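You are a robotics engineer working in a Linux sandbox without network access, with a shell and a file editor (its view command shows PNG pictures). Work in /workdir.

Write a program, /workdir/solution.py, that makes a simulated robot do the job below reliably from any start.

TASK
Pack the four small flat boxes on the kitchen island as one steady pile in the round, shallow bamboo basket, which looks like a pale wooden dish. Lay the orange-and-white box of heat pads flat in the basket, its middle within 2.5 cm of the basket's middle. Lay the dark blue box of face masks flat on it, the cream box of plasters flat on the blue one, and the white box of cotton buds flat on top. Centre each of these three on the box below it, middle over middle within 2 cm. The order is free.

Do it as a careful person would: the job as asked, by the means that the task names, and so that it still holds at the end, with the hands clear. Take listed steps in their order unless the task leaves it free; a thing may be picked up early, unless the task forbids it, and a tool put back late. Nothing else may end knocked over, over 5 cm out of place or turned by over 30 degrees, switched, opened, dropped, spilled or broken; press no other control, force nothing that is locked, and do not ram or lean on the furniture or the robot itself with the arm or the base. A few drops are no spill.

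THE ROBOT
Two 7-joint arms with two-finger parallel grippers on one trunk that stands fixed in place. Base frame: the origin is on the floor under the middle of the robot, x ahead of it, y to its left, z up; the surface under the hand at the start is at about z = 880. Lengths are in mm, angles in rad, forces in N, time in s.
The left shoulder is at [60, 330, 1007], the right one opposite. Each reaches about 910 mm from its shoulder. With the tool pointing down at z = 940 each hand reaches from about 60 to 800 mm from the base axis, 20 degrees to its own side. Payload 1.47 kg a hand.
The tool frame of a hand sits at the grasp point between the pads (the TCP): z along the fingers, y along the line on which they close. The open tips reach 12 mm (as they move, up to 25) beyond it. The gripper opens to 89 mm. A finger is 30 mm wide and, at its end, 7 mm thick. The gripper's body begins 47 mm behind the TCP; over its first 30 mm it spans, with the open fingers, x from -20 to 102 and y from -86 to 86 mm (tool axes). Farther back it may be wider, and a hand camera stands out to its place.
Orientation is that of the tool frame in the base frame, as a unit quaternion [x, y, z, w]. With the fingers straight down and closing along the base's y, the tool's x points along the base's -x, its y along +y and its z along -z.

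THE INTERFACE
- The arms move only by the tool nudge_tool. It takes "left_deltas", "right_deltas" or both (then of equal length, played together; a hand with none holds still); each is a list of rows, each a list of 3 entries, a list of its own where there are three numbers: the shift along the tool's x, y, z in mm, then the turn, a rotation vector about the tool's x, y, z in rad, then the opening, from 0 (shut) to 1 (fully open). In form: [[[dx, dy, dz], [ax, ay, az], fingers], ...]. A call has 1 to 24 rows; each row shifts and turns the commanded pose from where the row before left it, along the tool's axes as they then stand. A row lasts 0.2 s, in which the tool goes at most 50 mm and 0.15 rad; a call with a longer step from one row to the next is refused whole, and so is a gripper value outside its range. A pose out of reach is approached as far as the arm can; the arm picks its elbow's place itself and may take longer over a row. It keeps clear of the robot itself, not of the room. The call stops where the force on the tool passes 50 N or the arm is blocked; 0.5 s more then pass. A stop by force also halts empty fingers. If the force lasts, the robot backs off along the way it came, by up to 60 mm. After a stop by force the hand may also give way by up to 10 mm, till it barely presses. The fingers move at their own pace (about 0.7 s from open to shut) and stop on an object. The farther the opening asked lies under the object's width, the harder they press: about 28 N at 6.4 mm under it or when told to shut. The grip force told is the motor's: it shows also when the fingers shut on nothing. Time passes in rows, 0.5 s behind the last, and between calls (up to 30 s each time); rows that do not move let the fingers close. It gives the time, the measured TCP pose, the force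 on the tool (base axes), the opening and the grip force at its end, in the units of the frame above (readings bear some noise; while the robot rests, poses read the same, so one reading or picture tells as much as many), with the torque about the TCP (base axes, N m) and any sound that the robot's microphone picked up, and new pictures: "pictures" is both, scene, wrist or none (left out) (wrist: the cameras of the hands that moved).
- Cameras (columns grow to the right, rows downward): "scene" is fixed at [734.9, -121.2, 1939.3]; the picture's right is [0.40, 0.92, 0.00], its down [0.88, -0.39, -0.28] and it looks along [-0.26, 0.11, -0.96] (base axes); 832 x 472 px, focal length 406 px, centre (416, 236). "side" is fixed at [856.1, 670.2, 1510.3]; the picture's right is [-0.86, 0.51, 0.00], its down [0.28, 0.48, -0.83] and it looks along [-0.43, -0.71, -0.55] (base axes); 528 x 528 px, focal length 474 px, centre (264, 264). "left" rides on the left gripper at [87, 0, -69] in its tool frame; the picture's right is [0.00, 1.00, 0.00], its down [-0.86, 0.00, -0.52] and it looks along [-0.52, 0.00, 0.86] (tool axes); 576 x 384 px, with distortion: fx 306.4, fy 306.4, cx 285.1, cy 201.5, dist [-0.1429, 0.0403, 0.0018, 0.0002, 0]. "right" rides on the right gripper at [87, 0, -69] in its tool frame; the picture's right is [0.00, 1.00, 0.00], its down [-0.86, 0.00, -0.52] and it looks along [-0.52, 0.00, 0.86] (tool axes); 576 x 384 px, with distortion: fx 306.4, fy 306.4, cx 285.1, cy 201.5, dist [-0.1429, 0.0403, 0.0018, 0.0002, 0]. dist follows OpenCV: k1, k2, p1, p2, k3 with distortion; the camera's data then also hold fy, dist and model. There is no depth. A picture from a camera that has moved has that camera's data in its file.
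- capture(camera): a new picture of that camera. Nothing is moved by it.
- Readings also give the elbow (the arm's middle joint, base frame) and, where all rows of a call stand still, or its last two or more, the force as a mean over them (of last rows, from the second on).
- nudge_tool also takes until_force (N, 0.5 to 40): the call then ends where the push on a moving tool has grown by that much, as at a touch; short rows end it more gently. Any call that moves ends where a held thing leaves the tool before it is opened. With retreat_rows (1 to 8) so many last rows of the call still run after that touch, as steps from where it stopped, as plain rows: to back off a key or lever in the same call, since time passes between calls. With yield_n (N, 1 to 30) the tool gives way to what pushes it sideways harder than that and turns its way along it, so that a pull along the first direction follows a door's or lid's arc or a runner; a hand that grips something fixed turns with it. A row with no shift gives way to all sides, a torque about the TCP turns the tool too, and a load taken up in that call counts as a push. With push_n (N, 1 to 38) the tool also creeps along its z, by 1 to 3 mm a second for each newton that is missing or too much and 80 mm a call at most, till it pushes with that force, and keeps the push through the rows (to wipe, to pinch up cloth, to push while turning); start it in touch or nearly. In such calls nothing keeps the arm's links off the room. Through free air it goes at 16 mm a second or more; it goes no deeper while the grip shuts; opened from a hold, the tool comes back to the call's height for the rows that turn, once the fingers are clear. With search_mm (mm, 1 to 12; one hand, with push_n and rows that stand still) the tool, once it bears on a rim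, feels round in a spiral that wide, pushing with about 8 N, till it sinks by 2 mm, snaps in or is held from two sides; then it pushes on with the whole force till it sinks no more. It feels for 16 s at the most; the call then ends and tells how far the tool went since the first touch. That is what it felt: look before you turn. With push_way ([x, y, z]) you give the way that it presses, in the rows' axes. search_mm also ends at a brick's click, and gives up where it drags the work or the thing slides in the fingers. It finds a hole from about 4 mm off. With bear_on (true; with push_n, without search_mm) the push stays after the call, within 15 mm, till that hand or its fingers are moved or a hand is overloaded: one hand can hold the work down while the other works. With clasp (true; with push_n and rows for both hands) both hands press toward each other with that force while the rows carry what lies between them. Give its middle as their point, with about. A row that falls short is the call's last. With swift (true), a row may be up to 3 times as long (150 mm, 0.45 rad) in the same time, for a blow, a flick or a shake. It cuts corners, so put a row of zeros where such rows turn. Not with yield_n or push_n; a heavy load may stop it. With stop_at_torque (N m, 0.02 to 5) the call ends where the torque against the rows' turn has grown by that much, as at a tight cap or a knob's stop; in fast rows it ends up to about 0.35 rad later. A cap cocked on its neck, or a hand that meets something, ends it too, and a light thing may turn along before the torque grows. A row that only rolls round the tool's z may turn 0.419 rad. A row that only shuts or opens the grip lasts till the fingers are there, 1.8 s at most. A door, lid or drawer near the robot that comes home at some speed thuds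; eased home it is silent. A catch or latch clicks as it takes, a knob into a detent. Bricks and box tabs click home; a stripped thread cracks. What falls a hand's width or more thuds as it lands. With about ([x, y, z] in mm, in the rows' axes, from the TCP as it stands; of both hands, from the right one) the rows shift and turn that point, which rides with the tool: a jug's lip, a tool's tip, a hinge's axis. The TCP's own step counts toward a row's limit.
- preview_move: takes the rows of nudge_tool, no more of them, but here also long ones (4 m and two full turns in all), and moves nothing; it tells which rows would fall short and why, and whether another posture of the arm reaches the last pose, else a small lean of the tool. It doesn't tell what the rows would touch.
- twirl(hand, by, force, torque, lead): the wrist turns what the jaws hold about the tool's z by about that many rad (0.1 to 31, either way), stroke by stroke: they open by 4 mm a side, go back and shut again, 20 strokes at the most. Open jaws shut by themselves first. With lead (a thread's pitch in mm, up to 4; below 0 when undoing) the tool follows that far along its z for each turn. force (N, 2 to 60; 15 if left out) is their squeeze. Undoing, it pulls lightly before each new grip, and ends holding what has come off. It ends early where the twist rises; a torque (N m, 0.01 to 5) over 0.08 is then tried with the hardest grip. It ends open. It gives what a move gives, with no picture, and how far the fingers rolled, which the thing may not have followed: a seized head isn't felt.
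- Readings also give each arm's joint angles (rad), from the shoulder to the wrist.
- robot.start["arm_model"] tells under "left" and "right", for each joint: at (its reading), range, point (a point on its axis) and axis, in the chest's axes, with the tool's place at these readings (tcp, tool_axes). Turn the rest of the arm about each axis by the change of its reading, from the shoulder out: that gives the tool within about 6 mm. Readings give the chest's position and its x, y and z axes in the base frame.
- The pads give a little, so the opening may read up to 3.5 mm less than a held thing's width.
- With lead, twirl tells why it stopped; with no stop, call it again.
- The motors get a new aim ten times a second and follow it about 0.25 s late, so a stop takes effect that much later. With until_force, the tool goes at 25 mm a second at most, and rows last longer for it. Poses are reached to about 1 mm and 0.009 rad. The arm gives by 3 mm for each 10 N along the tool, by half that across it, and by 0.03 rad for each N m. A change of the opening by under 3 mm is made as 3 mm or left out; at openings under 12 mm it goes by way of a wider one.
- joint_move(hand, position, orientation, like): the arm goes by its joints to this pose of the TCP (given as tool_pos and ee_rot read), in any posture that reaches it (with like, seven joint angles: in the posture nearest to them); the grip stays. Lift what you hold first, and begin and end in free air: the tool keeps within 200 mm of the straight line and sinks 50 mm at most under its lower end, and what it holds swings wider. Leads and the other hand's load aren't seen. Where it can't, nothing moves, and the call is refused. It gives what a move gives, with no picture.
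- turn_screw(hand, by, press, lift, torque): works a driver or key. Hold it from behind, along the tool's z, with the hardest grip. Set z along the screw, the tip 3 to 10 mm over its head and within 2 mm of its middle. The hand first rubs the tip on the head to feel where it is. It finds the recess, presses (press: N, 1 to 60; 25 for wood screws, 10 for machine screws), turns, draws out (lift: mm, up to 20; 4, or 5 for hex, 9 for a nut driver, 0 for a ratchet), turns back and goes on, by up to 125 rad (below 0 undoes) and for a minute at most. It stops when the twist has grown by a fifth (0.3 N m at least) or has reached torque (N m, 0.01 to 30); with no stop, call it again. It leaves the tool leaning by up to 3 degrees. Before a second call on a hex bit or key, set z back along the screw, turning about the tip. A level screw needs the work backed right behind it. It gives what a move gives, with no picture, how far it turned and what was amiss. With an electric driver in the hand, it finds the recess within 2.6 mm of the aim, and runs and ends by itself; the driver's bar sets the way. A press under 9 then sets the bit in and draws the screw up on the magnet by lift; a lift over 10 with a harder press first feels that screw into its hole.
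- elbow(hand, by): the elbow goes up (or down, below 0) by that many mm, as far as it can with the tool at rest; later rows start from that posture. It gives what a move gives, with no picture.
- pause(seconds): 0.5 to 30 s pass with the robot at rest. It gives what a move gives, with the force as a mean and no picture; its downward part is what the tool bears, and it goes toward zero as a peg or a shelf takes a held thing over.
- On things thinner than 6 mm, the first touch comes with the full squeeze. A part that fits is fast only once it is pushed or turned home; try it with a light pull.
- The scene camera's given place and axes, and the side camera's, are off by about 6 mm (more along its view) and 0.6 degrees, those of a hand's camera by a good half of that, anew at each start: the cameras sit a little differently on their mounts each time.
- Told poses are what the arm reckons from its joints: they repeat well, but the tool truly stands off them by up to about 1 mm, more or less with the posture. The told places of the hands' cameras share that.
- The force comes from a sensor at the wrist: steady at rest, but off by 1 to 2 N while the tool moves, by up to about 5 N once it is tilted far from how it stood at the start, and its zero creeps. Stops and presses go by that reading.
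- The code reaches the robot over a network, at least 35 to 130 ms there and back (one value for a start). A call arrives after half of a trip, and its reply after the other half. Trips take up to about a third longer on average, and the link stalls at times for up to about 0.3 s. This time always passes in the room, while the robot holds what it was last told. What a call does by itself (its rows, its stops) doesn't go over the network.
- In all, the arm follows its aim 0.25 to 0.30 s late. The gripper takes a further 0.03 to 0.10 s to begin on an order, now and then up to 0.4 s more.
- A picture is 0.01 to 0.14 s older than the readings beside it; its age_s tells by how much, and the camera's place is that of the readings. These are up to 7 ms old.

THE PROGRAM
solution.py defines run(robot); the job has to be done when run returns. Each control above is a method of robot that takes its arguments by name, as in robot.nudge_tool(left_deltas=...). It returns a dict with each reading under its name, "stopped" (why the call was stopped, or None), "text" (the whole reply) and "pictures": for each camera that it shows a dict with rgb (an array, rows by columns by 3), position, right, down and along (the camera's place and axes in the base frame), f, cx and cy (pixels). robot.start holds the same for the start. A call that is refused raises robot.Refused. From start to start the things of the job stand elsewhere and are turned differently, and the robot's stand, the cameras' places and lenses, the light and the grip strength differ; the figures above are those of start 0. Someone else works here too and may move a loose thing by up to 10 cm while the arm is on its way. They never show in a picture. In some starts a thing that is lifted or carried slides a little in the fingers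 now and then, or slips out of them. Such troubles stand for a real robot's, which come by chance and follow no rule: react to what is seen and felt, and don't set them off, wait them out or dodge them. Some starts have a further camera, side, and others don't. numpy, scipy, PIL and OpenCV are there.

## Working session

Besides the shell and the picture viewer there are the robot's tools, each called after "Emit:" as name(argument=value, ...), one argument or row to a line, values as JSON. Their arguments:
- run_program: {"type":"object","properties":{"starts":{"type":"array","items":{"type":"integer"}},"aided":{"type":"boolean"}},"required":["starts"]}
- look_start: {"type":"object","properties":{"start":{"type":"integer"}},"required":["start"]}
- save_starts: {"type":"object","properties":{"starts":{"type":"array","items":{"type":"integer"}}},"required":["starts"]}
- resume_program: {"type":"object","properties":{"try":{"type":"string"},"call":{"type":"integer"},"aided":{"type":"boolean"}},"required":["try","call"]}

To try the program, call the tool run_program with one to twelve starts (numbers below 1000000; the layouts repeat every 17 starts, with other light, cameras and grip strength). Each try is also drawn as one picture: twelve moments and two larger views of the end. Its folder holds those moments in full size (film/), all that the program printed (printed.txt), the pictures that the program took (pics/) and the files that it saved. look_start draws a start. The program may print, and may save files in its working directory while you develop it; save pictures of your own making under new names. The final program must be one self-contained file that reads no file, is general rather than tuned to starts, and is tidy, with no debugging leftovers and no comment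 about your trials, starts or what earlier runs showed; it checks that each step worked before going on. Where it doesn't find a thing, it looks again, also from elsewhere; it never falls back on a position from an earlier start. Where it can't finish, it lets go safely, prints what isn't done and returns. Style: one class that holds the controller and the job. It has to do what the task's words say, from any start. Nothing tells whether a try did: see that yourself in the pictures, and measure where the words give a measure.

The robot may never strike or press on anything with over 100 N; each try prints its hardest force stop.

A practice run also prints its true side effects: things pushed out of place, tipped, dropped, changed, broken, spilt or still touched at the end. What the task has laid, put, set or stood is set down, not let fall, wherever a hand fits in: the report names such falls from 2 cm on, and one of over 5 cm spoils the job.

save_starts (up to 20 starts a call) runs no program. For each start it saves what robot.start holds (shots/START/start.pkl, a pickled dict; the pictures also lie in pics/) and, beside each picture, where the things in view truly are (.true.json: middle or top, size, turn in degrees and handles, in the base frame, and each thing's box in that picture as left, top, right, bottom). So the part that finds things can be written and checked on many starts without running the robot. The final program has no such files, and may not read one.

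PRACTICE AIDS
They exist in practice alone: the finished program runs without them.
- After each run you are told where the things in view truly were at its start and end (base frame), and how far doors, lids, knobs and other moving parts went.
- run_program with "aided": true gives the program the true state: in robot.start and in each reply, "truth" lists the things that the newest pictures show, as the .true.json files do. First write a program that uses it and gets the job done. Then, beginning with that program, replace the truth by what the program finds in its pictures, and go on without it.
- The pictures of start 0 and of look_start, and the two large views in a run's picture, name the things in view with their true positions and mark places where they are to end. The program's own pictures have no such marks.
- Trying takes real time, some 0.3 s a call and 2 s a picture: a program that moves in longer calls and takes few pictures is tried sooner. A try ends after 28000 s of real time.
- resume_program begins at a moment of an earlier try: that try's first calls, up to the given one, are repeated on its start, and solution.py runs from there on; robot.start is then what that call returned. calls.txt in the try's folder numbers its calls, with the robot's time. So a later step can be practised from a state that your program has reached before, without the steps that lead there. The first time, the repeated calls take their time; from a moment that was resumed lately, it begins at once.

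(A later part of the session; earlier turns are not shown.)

View /workdir/viz/show.png

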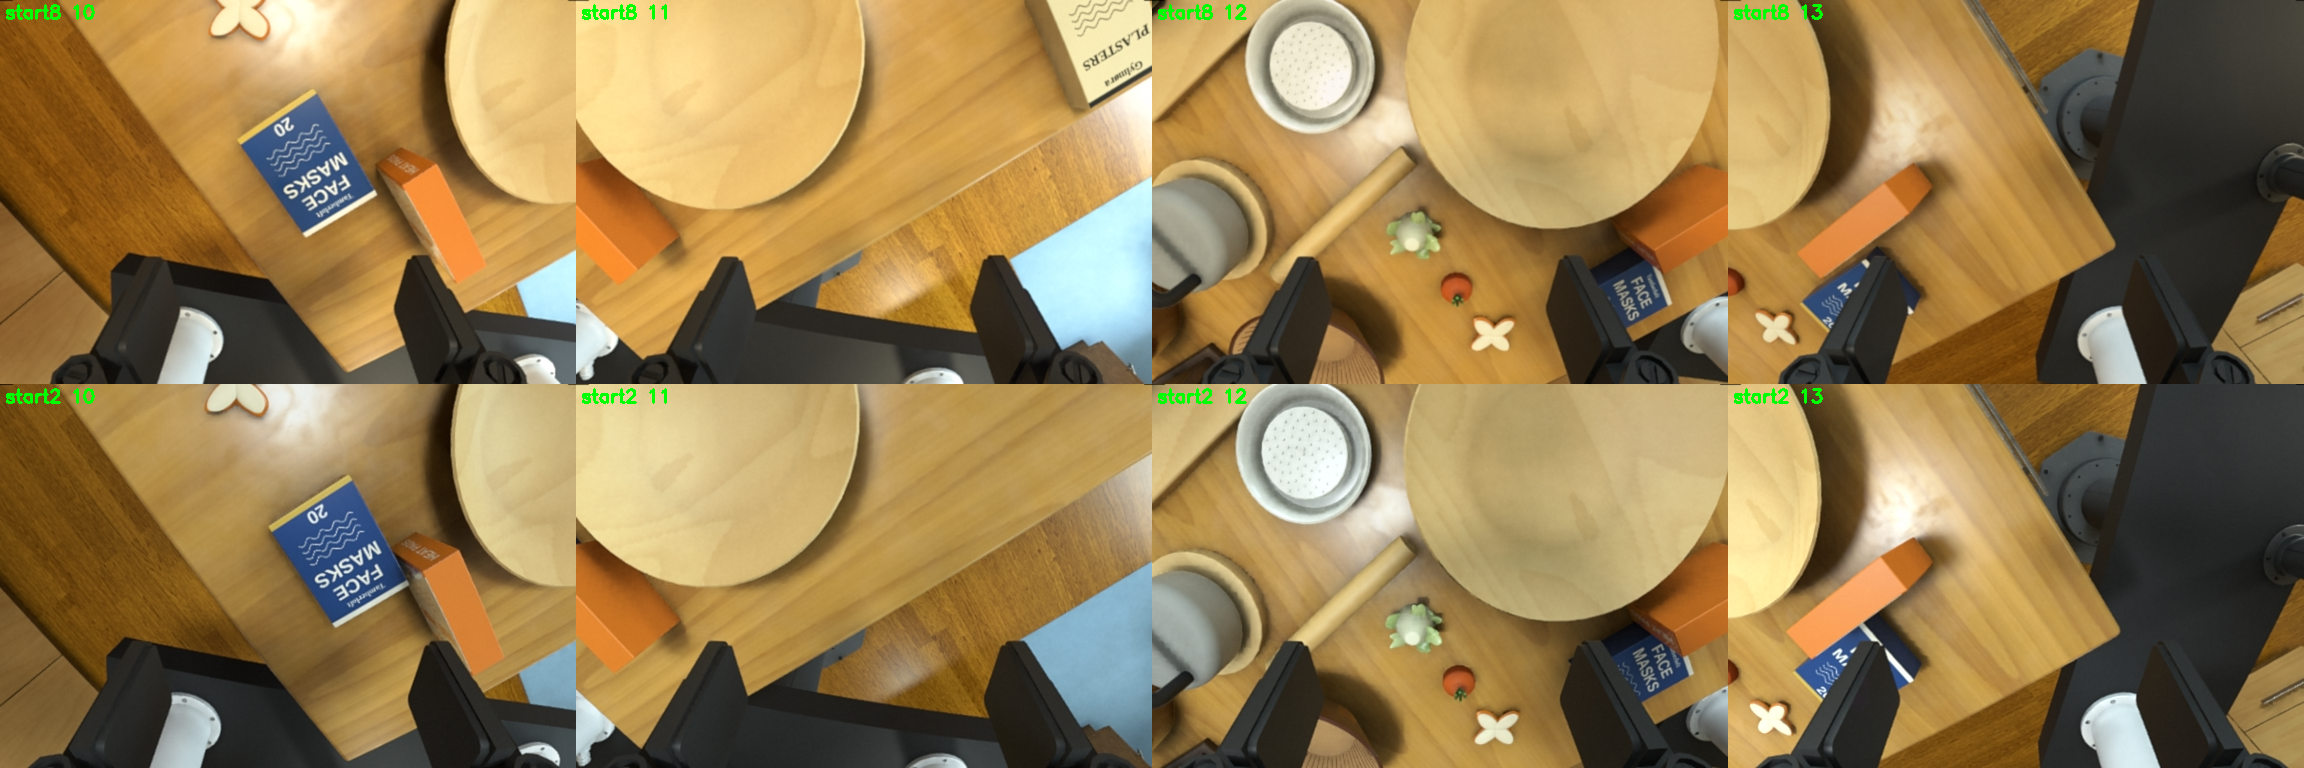

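```bash
cd /workdir && wc -l main.py && sed -n 1,330p main.py
```

```text
1049 main.py
"""Pile the four flat boxes in the bamboo basket.

The overhead camera gives rough places; the hand cameras give exact ones by fitting the print on
each box and the ring of the basket's rim. Each box is looked at until the fingers are round it,
measured again in the hand, set down by touch and then checked. Lengths are in mm.

A pose is a pair (position, rotation matrix). A box is a dict with its name, centre and frame;
the frame's columns run along the box, across it and out of its top.
"""
import base64
import itertools

import cv2
import numpy as np
from scipy.spatial.transform import Rotation

ORDER = ("heat pads", "face masks", "plasters", "cotton buds")
HALF = np.array([50.0, 35.0, 14.0])
HEIGHT = 28.0
TABLE = 880.0
BASKET_FLOOR, BASKET_TOP = TABLE + 5, TABLE + 49
RIM_Z, RIM_RADIUS, FLOOR_RADIUS = TABLE + 44, 114.5, 60.0
WORK_MIDDLE, WORK_HALF = np.array([560.0, 0.0, TABLE + HEIGHT]), (440, 520)

# The four printed tops side by side, as a grey PNG at 2 mm a pixel.
PRINTS = """
@@PRINTS@@
"""
PRINT_CHANNEL = dict(zip(ORDER, (2, 0, 2, 2)))
SEARCH_STEP, SEARCH_RADIUS = 2.5, 25
GOOD_MATCH = 0.6
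# The band of detail, in print pixels, that each stage of a fit goes by.
FAR_BANDS, CLOSE_BANDS = ((1.6, 3.0), (0.7, 3.0)), ((1.6, 3.0), (0.9, 1.8), (0.5, 1.0))

HANDS = ("left", "right")
PARK = {"left": (300.0, 450.0, 1150.0), "right": (300.0, -480.0, 1150.0)}
FULL_OPENING, GRIP_OPENING, HELD_WIDTH = 88.7, 62.0, 69.0
OPENINGS = (FULL_OPENING, 84.0, 80.0, 77.0)
WRIST_BEHIND, WRIST_ASIDE, WRIST_TURN = 247.0, 76.0, 2.2
# From shoulder to wrist: as far as poses are planned, and as far as the arm is ever stretched.
ARM_REACH, ARM_LIMIT = 628.0, 639.0
STRAIGHT_ELBOW = 0.45
# How far the tips reach beyond the TCP, by opening.
TIP_REACH = ((0, 40, 69, 80, 89), (24.5, 24.0, 18.7, 15.4, 12.0))
# A finger's height over its tip, its thickness and its half width there.
FINGER = ((0, 7, 16), (11, 7, 16), (13, 13, 16), (25, 13, 16), (37, 13, 16), (44, 17, 13),
          (50, 21, 13), (65, 31, 9), (80, 42, 8))
BODY = np.array([(20, 50, -47), (-20, 50, -47), (-55, 20, -85), (102, 15, -75), (87, 15, -62)])
# Edges of a finger's outline as its camera sees them, with y counted from the pad.
FINGER_EDGES = (((-14.6, 0, -18), (-14.6, 0, 5)), ((-11, 0, 9.6), (10, 0, 9.6)),
                ((15.2, 2.5, 9), (15.2, 5, 9)), ((15.5, 7, 7), (15.5, 7, 1)),
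                ((15.5, 8.1, -8), (15.5, 8.1, -20)))
MOUNT_OFFSETS = np.stack(np.meshgrid(*[np.arange(-11, 11.1, 0.5)] * 3), -1).reshape(-1, 3)

UP = np.array([0.0, 0.0, 1.0])
LEVEL, DOWN = np.eye(3), np.diag([1.0, -1.0, -1.0])
ANY_MOVE = np.eye(6)
LEVEL_MOVE, FLAT_MOVE = ANY_MOVE[[0, 1, 2, 5]], ANY_MOVE[[0, 1, 5]]
LEAST_ROOM = 2.5
CARRY_GAP = 26.0
CENTRED = 12.0
ATTEMPTS, SETBACKS_IN_A_ROW = 18, 6


class Packer:
    """Sees, moves and does the job. A step that fails raises RuntimeError and is tried anew."""

    def __init__(self, robot):
        self.robot = robot
        self.readings = robot.start
        chest = np.array(robot.start["chest position"])
        self.shoulder = {h: chest + robot.start["arm_model"][h]["point"][0] for h in HANDS}
        self.opening = dict.fromkeys(HANDS, FULL_OPENING)
        self.mount_votes = {h: -4e-4 * np.linalg.norm(MOUNT_OFFSETS, axis=1) for h in HANDS}
        self.uncalibrated = list(HANDS)
        sheet = np.frombuffer(base64.b64decode(PRINTS), np.uint8)
        sheet = cv2.imdecode(sheet, cv2.IMREAD_GRAYSCALE).astype(np.float32) / 255
        self.prints = dict(zip(ORDER, np.hsplit(sheet, 4)))
        self.patterns = {}
        self.hand = None
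        self.held = None
        self.basket = None
        self.boxes = {}
        self.pile = []
        self.spots = []
        self.snags = []
        self.doubts = set()

    # Geometry

    @staticmethod
    def turn(axis, degrees):
        return Rotation.from_euler(axis, degrees, degrees=True).as_matrix()

    @staticmethod
    def heading(frame):
        return np.degrees(np.arctan2(frame[1, 0], frame[0, 0]))

    @staticmethod
    def lean(frame):
        return np.degrees(np.arccos(min(1.0, abs(frame[2, 2]))))

    @staticmethod
    def apart(a, b):
        return np.linalg.norm(a[:2] - b[:2])

    @staticmethod
    def corners(box):
        signs = np.array(list(itertools.product((-1, 1), repeat=3)))
        return box["centre"] + (signs * HALF) @ box["frame"].T

    def outline(self, box):
        corners = self.corners(box)
        return np.linspace(corners[:, None], corners[None], 9).reshape(-1, 3)

    @staticmethod
    def finger_points(opening):
        """Points on the two fingers in the tool frame, one array for each finger."""
        tip = np.interp(opening, *TIP_REACH)
        points = np.array([(x * half, opening / 2 + y * thick, tip - height)
                           for height, thick, half in FINGER for x in (-1, 0, 1) for y in (0, 1)])
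        return points, points * (1, -1, 1)

    def fingertip(self, opening, rotation):
        """The way from the TCP to the middle of the fingers' lowest edge."""
        points = np.vstack(self.finger_points(opening)) @ rotation.T
        return points[points[:, 2] < points[:, 2].min() + 1].mean(0)

    def gaps(self, points, but):
        """How far each point is clear of the basket, of snags and of all boxes but one."""
        radius = np.linalg.norm(points[..., :2] - self.basket[:2], axis=-1)
        inside = np.interp(radius, (FLOOR_RADIUS, RIM_RADIUS), (BASKET_FLOOR, BASKET_TOP))
        gaps = np.maximum(radius - RIM_RADIUS - 1, points[..., 2] - inside)
        for snag in self.snags:
            offset = points - snag
            gaps = np.minimum(gaps, np.maximum(np.linalg.norm(offset[..., :2], axis=-1) - 8,
                                               offset[..., 2]))
        for box in self.boxes.values():
            if box["name"] != but:
                local = (points - box["centre"]) @ box["frame"]
                local[..., :2] = np.abs(local[..., :2])
                gaps = np.minimum(gaps, (local - HALF).max(-1))
        return gaps

    def hand_room(self, pose, opening, but):
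        """How far a hand at a pose is clear of everything but one box; the table counts less."""
        points = pose[0] + np.vstack([*self.finger_points(opening), BODY, BODY * (1, -1, 1)]) @ pose[1].T
        return min(self.gaps(points, but).min(), 2 * (points[:, 2].min() - TABLE))

    def in_basket(self, box):
        return self.apart(box["centre"], self.basket) < RIM_RADIUS + 15

    def on_table(self, box):
        return self.lean(box["frame"]) < 4 and abs(box["centre"][2] - HALF[2] - TABLE) < 4

    # Pictures

    def capture(self, camera):
        view = dict(self.robot.capture(camera=camera)["pictures"][camera])
        view["axes"] = np.array([view[key] for key in ("right", "down", "along")], float)
        view["position"] = np.array(view["position"], float)
        view["free"] = np.ones(view["rgb"].shape[:2], np.float32)
        view["close"] = camera in HANDS
        return view

    def look(self):
        """The working hand's picture, with its mount corrected and its fingers masked."""
        view = self.capture(self.hand)
        position, rotation = self.pose()
        if self.width() > FULL_OPENING - 2:
            self.mount_votes[self.hand] += self.vote_on_mount(view)
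        view["position"] += rotation @ MOUNT_OFFSETS[self.mount_votes[self.hand].argmax()]
        for finger in self.finger_points(self.width()):
            self.hide(view, position + finger[finger[:, 2] > -40] @ rotation.T)
        return view

    def vote_on_mount(self, view):
        """How well the open fingers' outline fits the picture for each offset of the camera.

        A picture in which either finger is faint against its background counts little.
        """
        position, rotation = self.pose()
        lines = np.array([np.linspace(a, b, 8) for a, b in FINGER_EDGES]) + (0, self.width() / 2, 0)
        lines = position + np.concatenate([lines, lines[:, ::-1] * (1, -1, 1)]) @ rotation.T
        pixels = self.project(view, lines)
        along = np.repeat(pixels[:, -1] - pixels[:, 0], 8, axis=0)
        outward = along[:, ::-1] * (1, -1) / np.linalg.norm(along, axis=1, keepdims=True)
        lines, pixels = lines.reshape(-1, 3), pixels.reshape(-1, 2)
        gain = np.array([((self.project(view, lines - axis) - pixels) * outward).sum(1)
                         for axis in rotation.T])
        across = pixels[:, None] + np.arange(-164, 165)[:, None] / 4 * outward[:, None]
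        red = cv2.GaussianBlur(view["rgb"][..., 0].astype(np.float32), (0, 0), 0.8)
        profile = cv2.remap(red, across.astype(np.float32), None, cv2.INTER_LINEAR)
        step = np.maximum(profile[:, 8:] - profile[:, :-8], 0) * (profile[:, :-8] < 130)
        step /= step.max(1, keepdims=True) + 15
        index = np.clip(np.round(4 * MOUNT_OFFSETS @ gain).astype(int) + 160, 0, 320)
        fingers = step[np.arange(len(step)), index].reshape(len(index), 2, -1).mean(2)
        votes = fingers.mean(1)
        return votes * fingers[votes.argmax()].min() ** 2

    @staticmethod
    def project(view, points):
        local = (points - view["position"]) @ view["axes"].T
        depth = np.maximum(local[..., 2], 1.0)
        x, y = local[..., 0] / depth, local[..., 1] / depth
        if view.get("dist") is not None:
            k1, k2, p1, p2, k3 = view["dist"]
            r = np.minimum(x * x + y * y, 4.0)
            gain = 1 + r * (k1 + r * (k2 + r * k3))
            x, y = (x * gain + 2 * p1 * x * y + p2 * (r + 2 * x * x),
                    y * gain + 2 * p2 * x * y + p1 * (r + 2 * y * y))
        pixels = np.stack([view["cx"] + view["f"] * x, view["cy"] + view.get("fy", view["f"]) * y], -1)
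        return np.clip(pixels, -2000, 2000).astype(np.float32)

    def hide(self, view, points):
        """Mask the part of the picture that a convex thing with these corners covers."""
        points = np.linspace(points[:, None], points[None], 5).reshape(-1, 3)
        outline = cv2.convexHull(self.project(view, points)).astype(np.int32)
        cv2.fillConvexPoly(view["free"], outline, 0.0)
        cv2.polylines(view["free"], [outline], True, 0.0, 6)

    @staticmethod
    def smooth(view, point, step):
        """The picture, blurred so that it may be sampled every step mm near a point."""
        sigma = 0.4 * step * view["f"] / np.linalg.norm(point - view["position"])
        image = view["rgb"].astype(np.float32)
        return cv2.GaussianBlur(image, (0, 0), sigma) if sigma > 0.5 else image

    def sample(self, view, image, points):
        """The image's values at a grid of points, and where the camera has a free view of them."""
        pixels = self.project(view, points)
        return (cv2.remap(image, pixels, None, cv2.INTER_LINEAR, borderMode=cv2.BORDER_REPLICATE),
                cv2.remap(view["free"], pixels, None, cv2.INTER_LINEAR))

    @staticmethod
    def grid(middle, plane, half, step, margin):
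        a, b = (np.arange(-n, n + 1) * step for n in np.ceil(np.array(half) / step) + margin)
        return middle + a[:, None, None] * plane[:, 0] + b[None, :, None] * plane[:, 1]

    # Finding the basket

    def find_basket(self, view, middle, half, least_seen=0.7):
        """The middle of the best ring of the rim's size that is as pale as the table, or None."""
        step = 1.5 if view["close"] else SEARCH_STEP
        middle, n = np.r_[middle[:2], RIM_Z], int(RIM_RADIUS / step) + 3
        points = self.grid(middle, LEVEL, half, step, n)
        image, free = self.sample(view, self.smooth(view, middle, step), points)
        free = cv2.erode(free, np.ones((5, 5)))
        down, across = np.gradient(cv2.GaussianBlur(image, (0, 0), 0.8), axis=(0, 1))
        field = np.dstack([(down ** 2 - across ** 2).sum(2), (2 * down * across).sum(2)])
        field *= (free / ((down ** 2 + across ** 2).sum(2) + 7))[..., None]
        x, y = np.mgrid[-n:n + 1, -n:n + 1].astype(np.float32)
        radius, angle = np.hypot(x, y), 2 * np.arctan2(y, x)
        ring = np.exp(-(radius - RIM_RADIUS / step) ** 2)
        ring /= ring.sum()
        scores = cv2.matchTemplate(field, np.dstack([ring * np.cos(angle), ring * np.sin(angle)]),
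                                   cv2.TM_CCORR)
        scores /= np.maximum(cv2.matchTemplate(free, ring, cv2.TM_CCORR), least_seen)
        parts = (np.abs(radius * step - 0.85 * RIM_RADIUS) < 10, radius * step > RIM_RADIUS + 8)
        while scores.max() > 0.6:
            i, j = np.unravel_index(scores.argmax(), scores.shape)
            window = np.s_[i:i + 2 * n + 1, j:j + 2 * n + 1]
            wall, table = (image[window][part & (free[window] > 0.9), 1] for part in parts)
            if wall.size and table.size and np.median(wall) > 0.8 * np.median(table):
                return points[i + n, j + n]
            cv2.circle(scores, (int(j), int(i)), int(25 / step), -1.0, -1)
        return None

    def glimpse_basket(self, view):
        """Tell whether a partly hidden rim is seen, and follow it if it has left its place."""
        if self.find_basket(view, self.basket, (5, 5), least_seen=0.25) is not None:
            return True
        middle = self.find_basket(view, self.basket, (110, 110), least_seen=0.45)
        if middle is not None:
            self.note_basket(middle)
        return middle is not None

    # Finding the boxes

    @staticmethod
    def edges(image, floor):
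        """The directions of an image's edges; those much fainter than floor count little."""
        slope = np.dstack(np.gradient(cv2.GaussianBlur(image, (0, 0), 0.7)))
        return (slope / np.sqrt((slope ** 2).sum(2, keepdims=True) + floor ** 2)).astype(np.float32)

    def pattern(self, name, degrees):
        if (name, degrees) not in self.patterns:
            warp = cv2.getRotationMatrix2D((17, 24.5), degrees, 2 / SEARCH_STEP)
            warp[:, 2] += (SEARCH_RADIUS - 17, SEARCH_RADIUS - 24.5)
            wood = 0.8 if PRINT_CHANNEL[name] == 0 else 0.3
            image = cv2.warpAffine(cv2.GaussianBlur(self.prints[name], (0, 0), 0.5), warp,
                                   (2 * SEARCH_RADIUS + 1,) * 2, borderValue=wood)
            field = self.edges(image, 0.05)
            self.patterns[name, degrees] = field / (field ** 2).sum()
        return self.patterns[name, degrees]

    def guesses(self, view, name, middle, half, plane, count):
        """The likeliest places of a box's top in a plane."""
        points = self.grid(middle, plane, half, SEARCH_STEP, SEARCH_RADIUS)
        image = self.smooth(view, middle, SEARCH_STEP)[..., PRINT_CHANNEL[name]]
        image, free = self.sample(view, image, points)
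        field = self.edges(image, 6.0) * cv2.erode(free, np.ones((3, 3)))[..., None]
        turns = range(0, 360, 8)
        scores = np.array([cv2.matchTemplate(field, self.pattern(name, t), cv2.TM_CCORR) for t in turns])
        best = scores.max(0)
        for _ in range(count):
            i, j = np.unravel_index(best.argmax(), best.shape)
            frame = plane @ self.turn("z", turns[scores[:, i, j].argmax()])
            centre = points[i + SEARCH_RADIUS, j + SEARCH_RADIUS] - frame[:, 2] * HALF[2]
            yield dict(name=name, centre=centre, frame=frame, score=best[i, j])
            cv2.circle(best, (int(j), int(i)), 6, -1.0, -1)

    @staticmethod
    def contrast(image, weight, blur, shade, floor):
        """A patch's detail as a unit vector, freed of shade and glare."""
        def mean(values, sigma):
            return (cv2.GaussianBlur(values * weight, (0, 0), sigma)
                    / (cv2.GaussianBlur(weight, (0, 0), sigma) + 1e-4))

        detail = mean(image, blur) - mean(image, shade)
        detail = (weight * detail / np.sqrt(mean(detail ** 2, 4.0) + floor ** 2)).ravel()
        return detail / (np.linalg.norm(detail) + 1e-6)

    def fit(self, view, box, moves, least_seen=0.35):
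        """Move a box till its print lies best on the picture; moves are rows of (shift, turn)."""
        name = box["name"]
        image = self.smooth(view, box["centre"], 1.0)[..., PRINT_CHANNEL[name]].copy()
        x, y = np.mgrid[:100, :70] - (HALF[:2, None, None] - 0.5)
        face = np.dstack([x, y, np.full_like(x, HALF[2])])
        pixel = np.linalg.norm(box["centre"] - view["position"]) / view["f"]
```

```bash
cd /workdir && sed -n 330,720p main.py
```

```text
        pixel = np.linalg.norm(box["centre"] - view["position"]) / view["f"]

        def placed(amounts):
            shift, turn = np.split(amounts @ moves, 2)
            return box["centre"] + shift, Rotation.from_rotvec(turn / HALF[0]).as_matrix() @ box["frame"]

        def patch(amounts):
            centre, frame = placed(amounts)
            return [cv2.resize(values, (35, 50), interpolation=cv2.INTER_AREA)
                    for values in self.sample(view, image, centre + face @ frame.T)]

        def seen(amounts):
            return self.contrast(patch(amounts)[0], weight, blur, shade, 2.0)

        found = np.zeros(len(moves))
        for blur, shade in CLOSE_BANDS if view["close"] else FAR_BANDS:
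            weight = np.pad(patch(found)[1][1:-1, 1:-1] > 0.99, 1).astype(np.float32)
            model = self.contrast(self.prints[name], weight, np.hypot(blur, 0.25 * pixel), shade, 0.03)
            for _ in range(8):
                slopes = np.array([seen(found + d) - seen(found - d) for d in 0.3 * np.eye(len(moves))]) / 0.6
                step = 1.3 * np.linalg.solve(slopes @ slopes.T + 1e-4 * np.eye(len(moves)),
                                             slopes @ (model - seen(found)))
                found += step / max(1.0, np.abs(step).max() / 3)
                if np.abs(step).max() < 0.1:
                    break
        centre, frame = placed(found)
        return dict(name=name, centre=centre, frame=frame,
                    score=float(seen(found) @ model) * min(1.0, weight.mean() / least_seen))

    def confirm(self, view, guess):
        """The exact pose of the box near a guess, or None if it isn't there or is another box."""
        level = self.lean(guess["frame"]) < 1
        moves = FLAT_MOVE if not view["close"] else LEVEL_MOVE if level else ANY_MOVE
        box = self.fit(view, guess, moves)
        if view["close"] and box["score"] > 0.35:
            box = self.settle(view, self.fit(view, box, ANY_MOVE))
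        if box["score"] < GOOD_MATCH:
            return None
        rivals = [self.fit(view, dict(box, name=name), FLAT_MOVE) for name in ORDER
                  if name != box["name"] and PRINT_CHANNEL[name] == PRINT_CHANNEL[box["name"]]]
        return None if any(rival["score"] > box["score"] for rival in rivals) else box

    def settle(self, view, box):
        """Make a box level, and put it at a resting height, where the picture agrees with that."""
        if self.lean(box["frame"]) > 12:
            return box
        level = self.fit(view, dict(box, frame=self.turn("z", self.heading(box["frame"]))), LEVEL_MOVE)
        if self.lean(box["frame"]) > 4 and level["score"] < box["score"] - 0.03:
            return box
        floor = (BASKET_FLOOR if self.basket is not None and self.in_basket(level) else TABLE) + HALF[2]
        error = (level["centre"][2] - floor + HALF[2]) % HEIGHT - HALF[2]
        if abs(error) > 6:
            return level
        ray = level["centre"] - view["position"]
        return self.fit(view, dict(level, centre=level["centre"] - ray * error / ray[2]), FLAT_MOVE)

    def find_box(self, view, name, middle, half, plane=LEVEL):
        """A box whose top lies about in a plane through middle and within half of it, or None."""
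        for guess in self.guesses(view, name, middle, half, plane, 4):
            box = self.confirm(view, guess) if guess["score"] > 0.22 else None
            if box:
                return box
        return None

    def find_fallen_box(self, view, name, middle):
        """Like find_box, for a box at any height and lean."""
        middle = np.r_[middle[:2], TABLE + 55]
        sight = (view["position"] - middle) / np.linalg.norm(view["position"] - middle)
        planes = [LEVEL] + [self.turn("z", way) @ self.turn("y", lean) for lean, ways in
                            ((20, 8), (45, 8), (90, 16)) for way in np.arange(ways) * 360 / ways]
        guesses = [guess for plane in planes if plane[:, 2] @ sight > 0.4 for offset in range(-56, 57, 28)
                   for guess in self.guesses(view, name, middle + offset * plane[:, 2], (130, 130), plane, 1)]
        for guess in sorted(guesses, key=lambda guess: -guess["score"])[:10]:
            box = self.confirm(view, guess)
            if box:
                return box
        return None

    def find_again(self, view, box, half):
        plane = box["frame"] if self.lean(box["frame"]) > 3 else LEVEL
        return self.find_box(view, box["name"], box["centre"] + plane[:, 2] * HALF[2], (half, half), plane)

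    def still_there(self, view, box):
        seen = self.fit(view, box, LEVEL_MOVE, least_seen=0.18)
        return seen["score"] > 0.52 and np.linalg.norm(seen["centre"] - box["centre"]) < 9

    # Moving

    def pose(self):
        return (np.array(self.readings[self.hand + "_tool_pos"]),
                Rotation.from_quat(self.readings[self.hand + "_ee_rot"]).as_matrix())

    def width(self):
        return self.readings[self.hand + "_width"]

    def bearing(self, hand, position):
        x, y, _ = position - self.shoulder[hand]
        return np.arctan2(y, x)

    def angles(self, hand, position, rotation):
        """Heading, pitch and roll, with the heading counted so as to avoid the wrist's stop."""
        heading, pitch, roll = Rotation.from_matrix(rotation @ DOWN).as_euler("ZYX")
        bearing = self.bearing(hand, position)
        return np.array([bearing + (heading - bearing + np.pi) % (2 * np.pi) - np.pi, pitch, roll])

    def stretch(self, hand, position, rotation):
        axis = rotation[:, 2]
        wrist = position - WRIST_BEHIND * axis - self.shoulder[hand]
        return np.hypot(wrist @ axis, np.linalg.norm(np.cross(wrist, axis)) - WRIST_ASIDE)

    def reaches(self, hand, position, rotation):
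        twist = self.angles(hand, position, rotation)[0] - self.bearing(hand, position)
        return self.stretch(hand, position, rotation) < ARM_REACH and abs(twist) < WRIST_TURN

    def drawn_in(self, position, distance):
        bearing = self.bearing(self.hand, position)
        return position - distance * np.array([np.cos(bearing), np.sin(bearing), 0.0])

    def play(self, rows, **options):
        """Play rows of (shift, turn) at the present opening; tell why they stopped, if they did."""
        fingers = self.opening[self.hand] / FULL_OPENING
        rows = [[np.array(shift).tolist(), np.array(turn).tolist(), fingers] for shift, turn in rows]
        for first in range(0, len(rows), 24):
            deltas = {self.hand + "_deltas": rows[first:first + 24]}
            self.readings = self.robot.nudge_tool(pictures="none", **deltas, **options)
            if self.held and not self.gripping():
                name = self.held["name"]
                self.boxes[name], self.held = self.held_box(), None
                raise RuntimeError(f"the {name} slipped out of the fingers")
            if self.readings["stopped"]:
                break
        return self.readings["stopped"]

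    def rows(self, poses, step):
        """Rows that lead straight from pose to pose, step mm at a time, with the elbow kept bent."""
        rows, (position, rotation) = [], self.pose()
        for goal in poses:
            start = np.r_[position, self.angles(self.hand, position, rotation)]
            end = np.r_[goal[0], self.angles(self.hand, *goal)]
            shift, turn = np.split(end - start, 2)
            count = int(max(np.linalg.norm(shift) / step, np.linalg.norm(turn) / 0.115)) + 1
            for point in np.linspace(start, end, count + 1)[1:]:
                turned = Rotation.from_euler("ZYX", point[3:]).as_matrix() @ DOWN
                excess = self.stretch(self.hand, point[:3], turned) - ARM_LIMIT
                place = self.drawn_in(point[:3], max(excess, 0.0))
                rows.append((rotation.T @ (place - position),
                             Rotation.from_matrix(rotation.T @ turned).as_rotvec()))
                position, rotation = place, turned
        return rows

    def move(self, *poses):
        """Go through the poses in free air, and make sure that the last one is reached."""
        for path in (poses, poses[-1:]):
            stopped = self.play(self.rows(path, 25 if self.held else 40) + [np.zeros((2, 3))])
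            if stopped:
                raise RuntimeError(stopped)
            position, rotation = self.pose()
            miss = np.linalg.norm(position - poses[-1][0])
            if miss < 3 and Rotation.from_matrix(rotation.T @ poses[-1][1]).magnitude() < 0.03:
                return
        if miss > 8:
            self.unlock_elbow()
            raise RuntimeError(f"the {self.hand} hand fell {miss:.0f} mm short")

    def unlock_elbow(self):
        """Bring an elbow that has passed through the straight posture back to its usual side."""
        joints = self.hand + "_joint angles"
        if self.readings[joints][3] < STRAIGHT_ELBOW:
            place = self.drawn_in(np.r_[self.pose()[0][:2], self.skyline() + 120], 100)
            self.readings = self.robot.joint_move(hand=self.hand, position=place.tolist(),
                                                  orientation=self.readings[self.hand + "_ee_rot"],
                                                  like=self.robot.start[joints])

    def feel(self, goal, step, slack):
        """Go to a pose or till something is felt; give the distance that is left.

        A stop more than slack short of the pose counts only if it comes again at the same place.
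        """
        left = np.inf
        for _ in range(4):
            stopped = self.play(self.rows([goal], step), until_force=3.0)
            before, left = left, np.linalg.norm(goal[0] - self.pose()[0])
            if not stopped or left < slack or before - left < 2:
                break
        return left

    def set_opening(self, opening):
        self.opening[self.hand] = opening
        self.play([np.zeros((2, 3))])

    def gripping(self):
        return abs(self.width() - HELD_WIDTH) < 3.5 and self.readings[self.hand + "_grasp_force"] > 3

    def skyline(self):
        return max([BASKET_TOP] + [self.corners(box)[:, 2].max() for box in self.boxes.values()])

    def travel(self, goal):
        """Take the empty hand to a pose, over the top of everything."""
        position, rotation = self.pose()
        safe = self.skyline() + 45
        path = []
        if position[2] < safe:
            lifted = position + UP * (safe - position[2])
            backed = position + rotation[:, 2] * (safe - position[2]) / rotation[2, 2]
            path.append((lifted if self.reaches(self.hand, lifted, rotation) else backed, rotation))
        if goal[0][2] < safe:
            path.append((goal[0] + goal[1][:, 2] * (safe - goal[0][2]) / goal[1][2, 2], goal[1]))
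        self.move(*path, goal)

    def park(self):
        if self.hand:
            self.travel((np.array(PARK[self.hand]), self.turn("z", 30) @ DOWN))
            self.hand = None

    def use(self, hand):
        if hand != self.hand:
            self.park()
            self.hand = hand

    def nearest_hand(self, point):
        return min(HANDS, key=lambda hand: self.apart(point, self.shoulder[hand]))

    def look_at(self, point, heading, distance=150.0):
        """A picture of a point from above, with the camera side of the hand at about a heading."""
        bearing = np.degrees(self.bearing(self.hand, point))
        self.opening[self.hand] = FULL_OPENING
        for way, tilt in itertools.product((heading, bearing), range(12, 64, 4)):
            rotation = self.turn("z", way) @ self.turn("y", -tilt) @ DOWN
            pose = (point - distance * rotation[:, 2], rotation)
            if self.reaches(self.hand, *pose):
                self.travel(pose)
                return self.look()
        raise RuntimeError("a place to be looked at is out of reach")

    def calibrate(self):
        """Let each hand camera see its fingers against the pale basket, once."""
        while self.uncalibrated:
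            self.use(self.uncalibrated.pop())
            bearing = np.degrees(self.bearing(self.hand, self.basket))
            place = self.drawn_in(np.r_[self.basket[:2], self.skyline() + 45], -30)
            self.travel((place, self.turn("z", bearing) @ self.turn("y", -36) @ DOWN))
            self.look()

    # Keeping track of the things

    def note_basket(self, middle):
        """Take a new place for the basket; what is piled in it has gone along with it."""
        if self.basket is not None and self.apart(middle, self.basket) > 8:
            for name in self.pile:
                self.boxes[name]["centre"] = self.boxes[name]["centre"] + middle - self.basket
        self.basket = middle

    def note_box(self, box):
        name = box["name"]
        if name in self.pile and not self.in_basket(box):
            del self.pile[self.pile.index(name):]
        if name not in self.pile:
            self.boxes[name] = box

    def note_all(self, view, names, basket):
        """Search a whole picture; a rough place replaces a known one only if it is far from it."""
        middle = self.find_basket(view, WORK_MIDDLE, WORK_HALF) if basket else None
        if middle is not None and (self.basket is None or self.apart(middle, self.basket) > 25):
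            self.note_basket(middle)
        for name in names:
            box = self.find_box(view, name, WORK_MIDDLE, WORK_HALF)
            known = self.boxes.get(name)
            if box and (not known or self.apart(box["centre"], known["centre"]) > 25):
                self.note_box(box)

    def missing(self):
        held = self.held and self.held["name"]
        return [name for name in ORDER if name not in self.boxes and name != held]

    def survey(self):
        """Find everything from overhead, and from other sides whatever is still missing."""
        held = self.held and self.held["name"]
        self.note_all(self.capture("scene"), [name for name in ORDER if name != held], True)
        if "side" in self.robot.start["pictures"] and (self.missing() or self.basket is None):
            self.note_all(self.capture("side"), self.missing(), self.basket is None)

    def sweep(self, name):
        """Pass a hand camera over the work area till the basket and this box are found."""
        places = [np.array([x, y, TABLE + HEIGHT]) for x, y in
                  ((540, 0), (350, 120), (480, 280), (700, -200), (540, -260), (780, -30), (760, -400))]
        for place in places:
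            if self.basket is not None and name in self.boxes:
                return
            self.use(self.nearest_hand(place))
            view = self.look_at(place, np.degrees(self.bearing(self.hand, place)), 250)
            self.note_all(view, self.missing(), self.basket is None)
            box = name not in self.boxes and self.find_fallen_box(view, name, place)
            if box:
                self.note_box(box)
        if self.basket is None or name not in self.boxes:
            raise RuntimeError("the basket isn't found" if self.basket is None else f"the {name} aren't found")

    def locate(self, name):
        """Measure a box, and what lies round it, with the hand that is to take it."""
        rough = self.boxes[name]
        hand, frame, _ = self.choose_hand(dict(rough, frame=self.turn("z", self.heading(rough["frame"]))))
        self.use(hand)
        top, heading = rough["centre"] + UP * HALF[2], self.heading(frame)
        looks = [(top, heading, 150), (top, heading, 240)]
        for way, aside in itertools.product(np.degrees(self.bearing(hand, top)) + (45, -45), (170, -170)):
            looks.append((np.r_[top[:2], BASKET_TOP] + self.turn("z", way)[:, 1] * aside, way, 130))
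        for look in looks:
            view = self.look_at(*look)
            box = self.find_again(view, rough, 130) or self.find_fallen_box(view, name, top)
            if box:
                self.boxes[name] = box
                self.note_neighbours(view, box)
                return box
        del self.boxes[name]
        raise RuntimeError(f"the {name} aren't where they were")

    def note_neighbours(self, view, box):
        for other in list(self.boxes.values()):
            loose = other["name"] not in self.pile + [box["name"]]
            if loose and self.apart(other["centre"], box["centre"]) < 180:
                self.boxes[other["name"]] = self.find_again(view, other, 30) or other

    def support(self, level):
        """The point on which the box of this level of the pile belongs."""
        below = self.boxes[self.pile[level - 1]]["centre"] if level else self.basket
        return np.r_[below[:2], BASKET_FLOOR + level * HEIGHT]

    def well_laid(self, box, level):
        offset = box["centre"] - UP * HALF[2] - self.support(level)
        return self.lean(box["frame"]) < 4 and abs(offset[2]) < 7 and np.hypot(*offset[:2]) < CENTRED

    def inspect(self):
        """Look into the basket; a top box that doesn't lie well no longer counts as piled."""
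        self.calibrate()
        self.use(self.hand or self.nearest_hand(self.basket))
        heading = self.heading(self.pose()[1])
        top = None
        for swing, distance in ((0, 150), (-35, 200), (35, 200)):
            point = self.support(len(self.pile))
            view = self.look_at(np.r_[point[:2], max(point[2], BASKET_TOP)], heading + swing, distance)
            middle = self.find_basket(view, self.basket, (120, 120), least_seen=0.45)
            if middle is not None:
                self.note_basket(middle)
            if self.pile:
                top = self.find_again(view, self.boxes[self.pile[-1]], 100) or top
            if middle is not None and (top or not self.pile):
                break
        if self.pile:
            name = self.pile[-1]
            self.boxes[name] = top or self.boxes[name]
            if not (top and self.well_laid(top, len(self.pile) - 1)):
                self.pile.pop()
                print(f"The {name} don't lie well and will be laid again.")

    # Taking a box

    def lay_frame(self, hand, grasp, point, heading):
        """A level frame, near a heading, in which a hand can hold a box over a point."""
        bearing = np.degrees(self.bearing(hand, point))
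        now = bearing + (self.heading(self.pose()[1]) - bearing if hand == self.hand else 0)
        ways = sorted((heading, heading + 180), key=lambda way: -np.cos(np.radians(way - now)))
        for way in ways + [bearing, bearing + 180]:
            frame = self.turn("z", way)
            rotation = frame @ grasp
            if self.reaches(hand, np.r_[point[:2], self.skyline() + CARRY_GAP + 25], rotation):
                return frame
        return None

    def least_tilt(self, hand, frame, points):
        """The steepest grasp in a box's frame with which a hand reaches these points and the basket."""
        for tilt in range(0, 55, 3):
            grasp = self.turn("y", -tilt) @ DOWN
            if (all(self.reaches(hand, point, frame @ grasp) for point in points)
                    and self.lay_frame(hand, grasp, self.basket, self.heading(frame)) is not None):
                return grasp
        return None

    def choose_hand(self, box):
        """The best hand for a box, the box's frame as that hand meets it, and the grasp in that frame."""
        choices = []
        for hand, flip in itertools.product(HANDS, (0, 180)):
            frame = box["frame"] @ self.turn("z", flip)
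            grasp = self.least_tilt(hand, frame, [box["centre"] + 60 * frame[:, 2]])
            if grasp is not None:
                cost = (self.lean(grasp) + self.lean(frame @ grasp) + 30 * (frame[0, 0] < 0)
                        + 0.05 * self.apart(box["centre"], self.shoulder[hand]))
                choices.append((cost, hand, frame, grasp))
        if not choices:
            raise RuntimeError(f"the {box['name']} are out of reach")
        return min(choices, key=lambda choice: choice[0])[1:]
```

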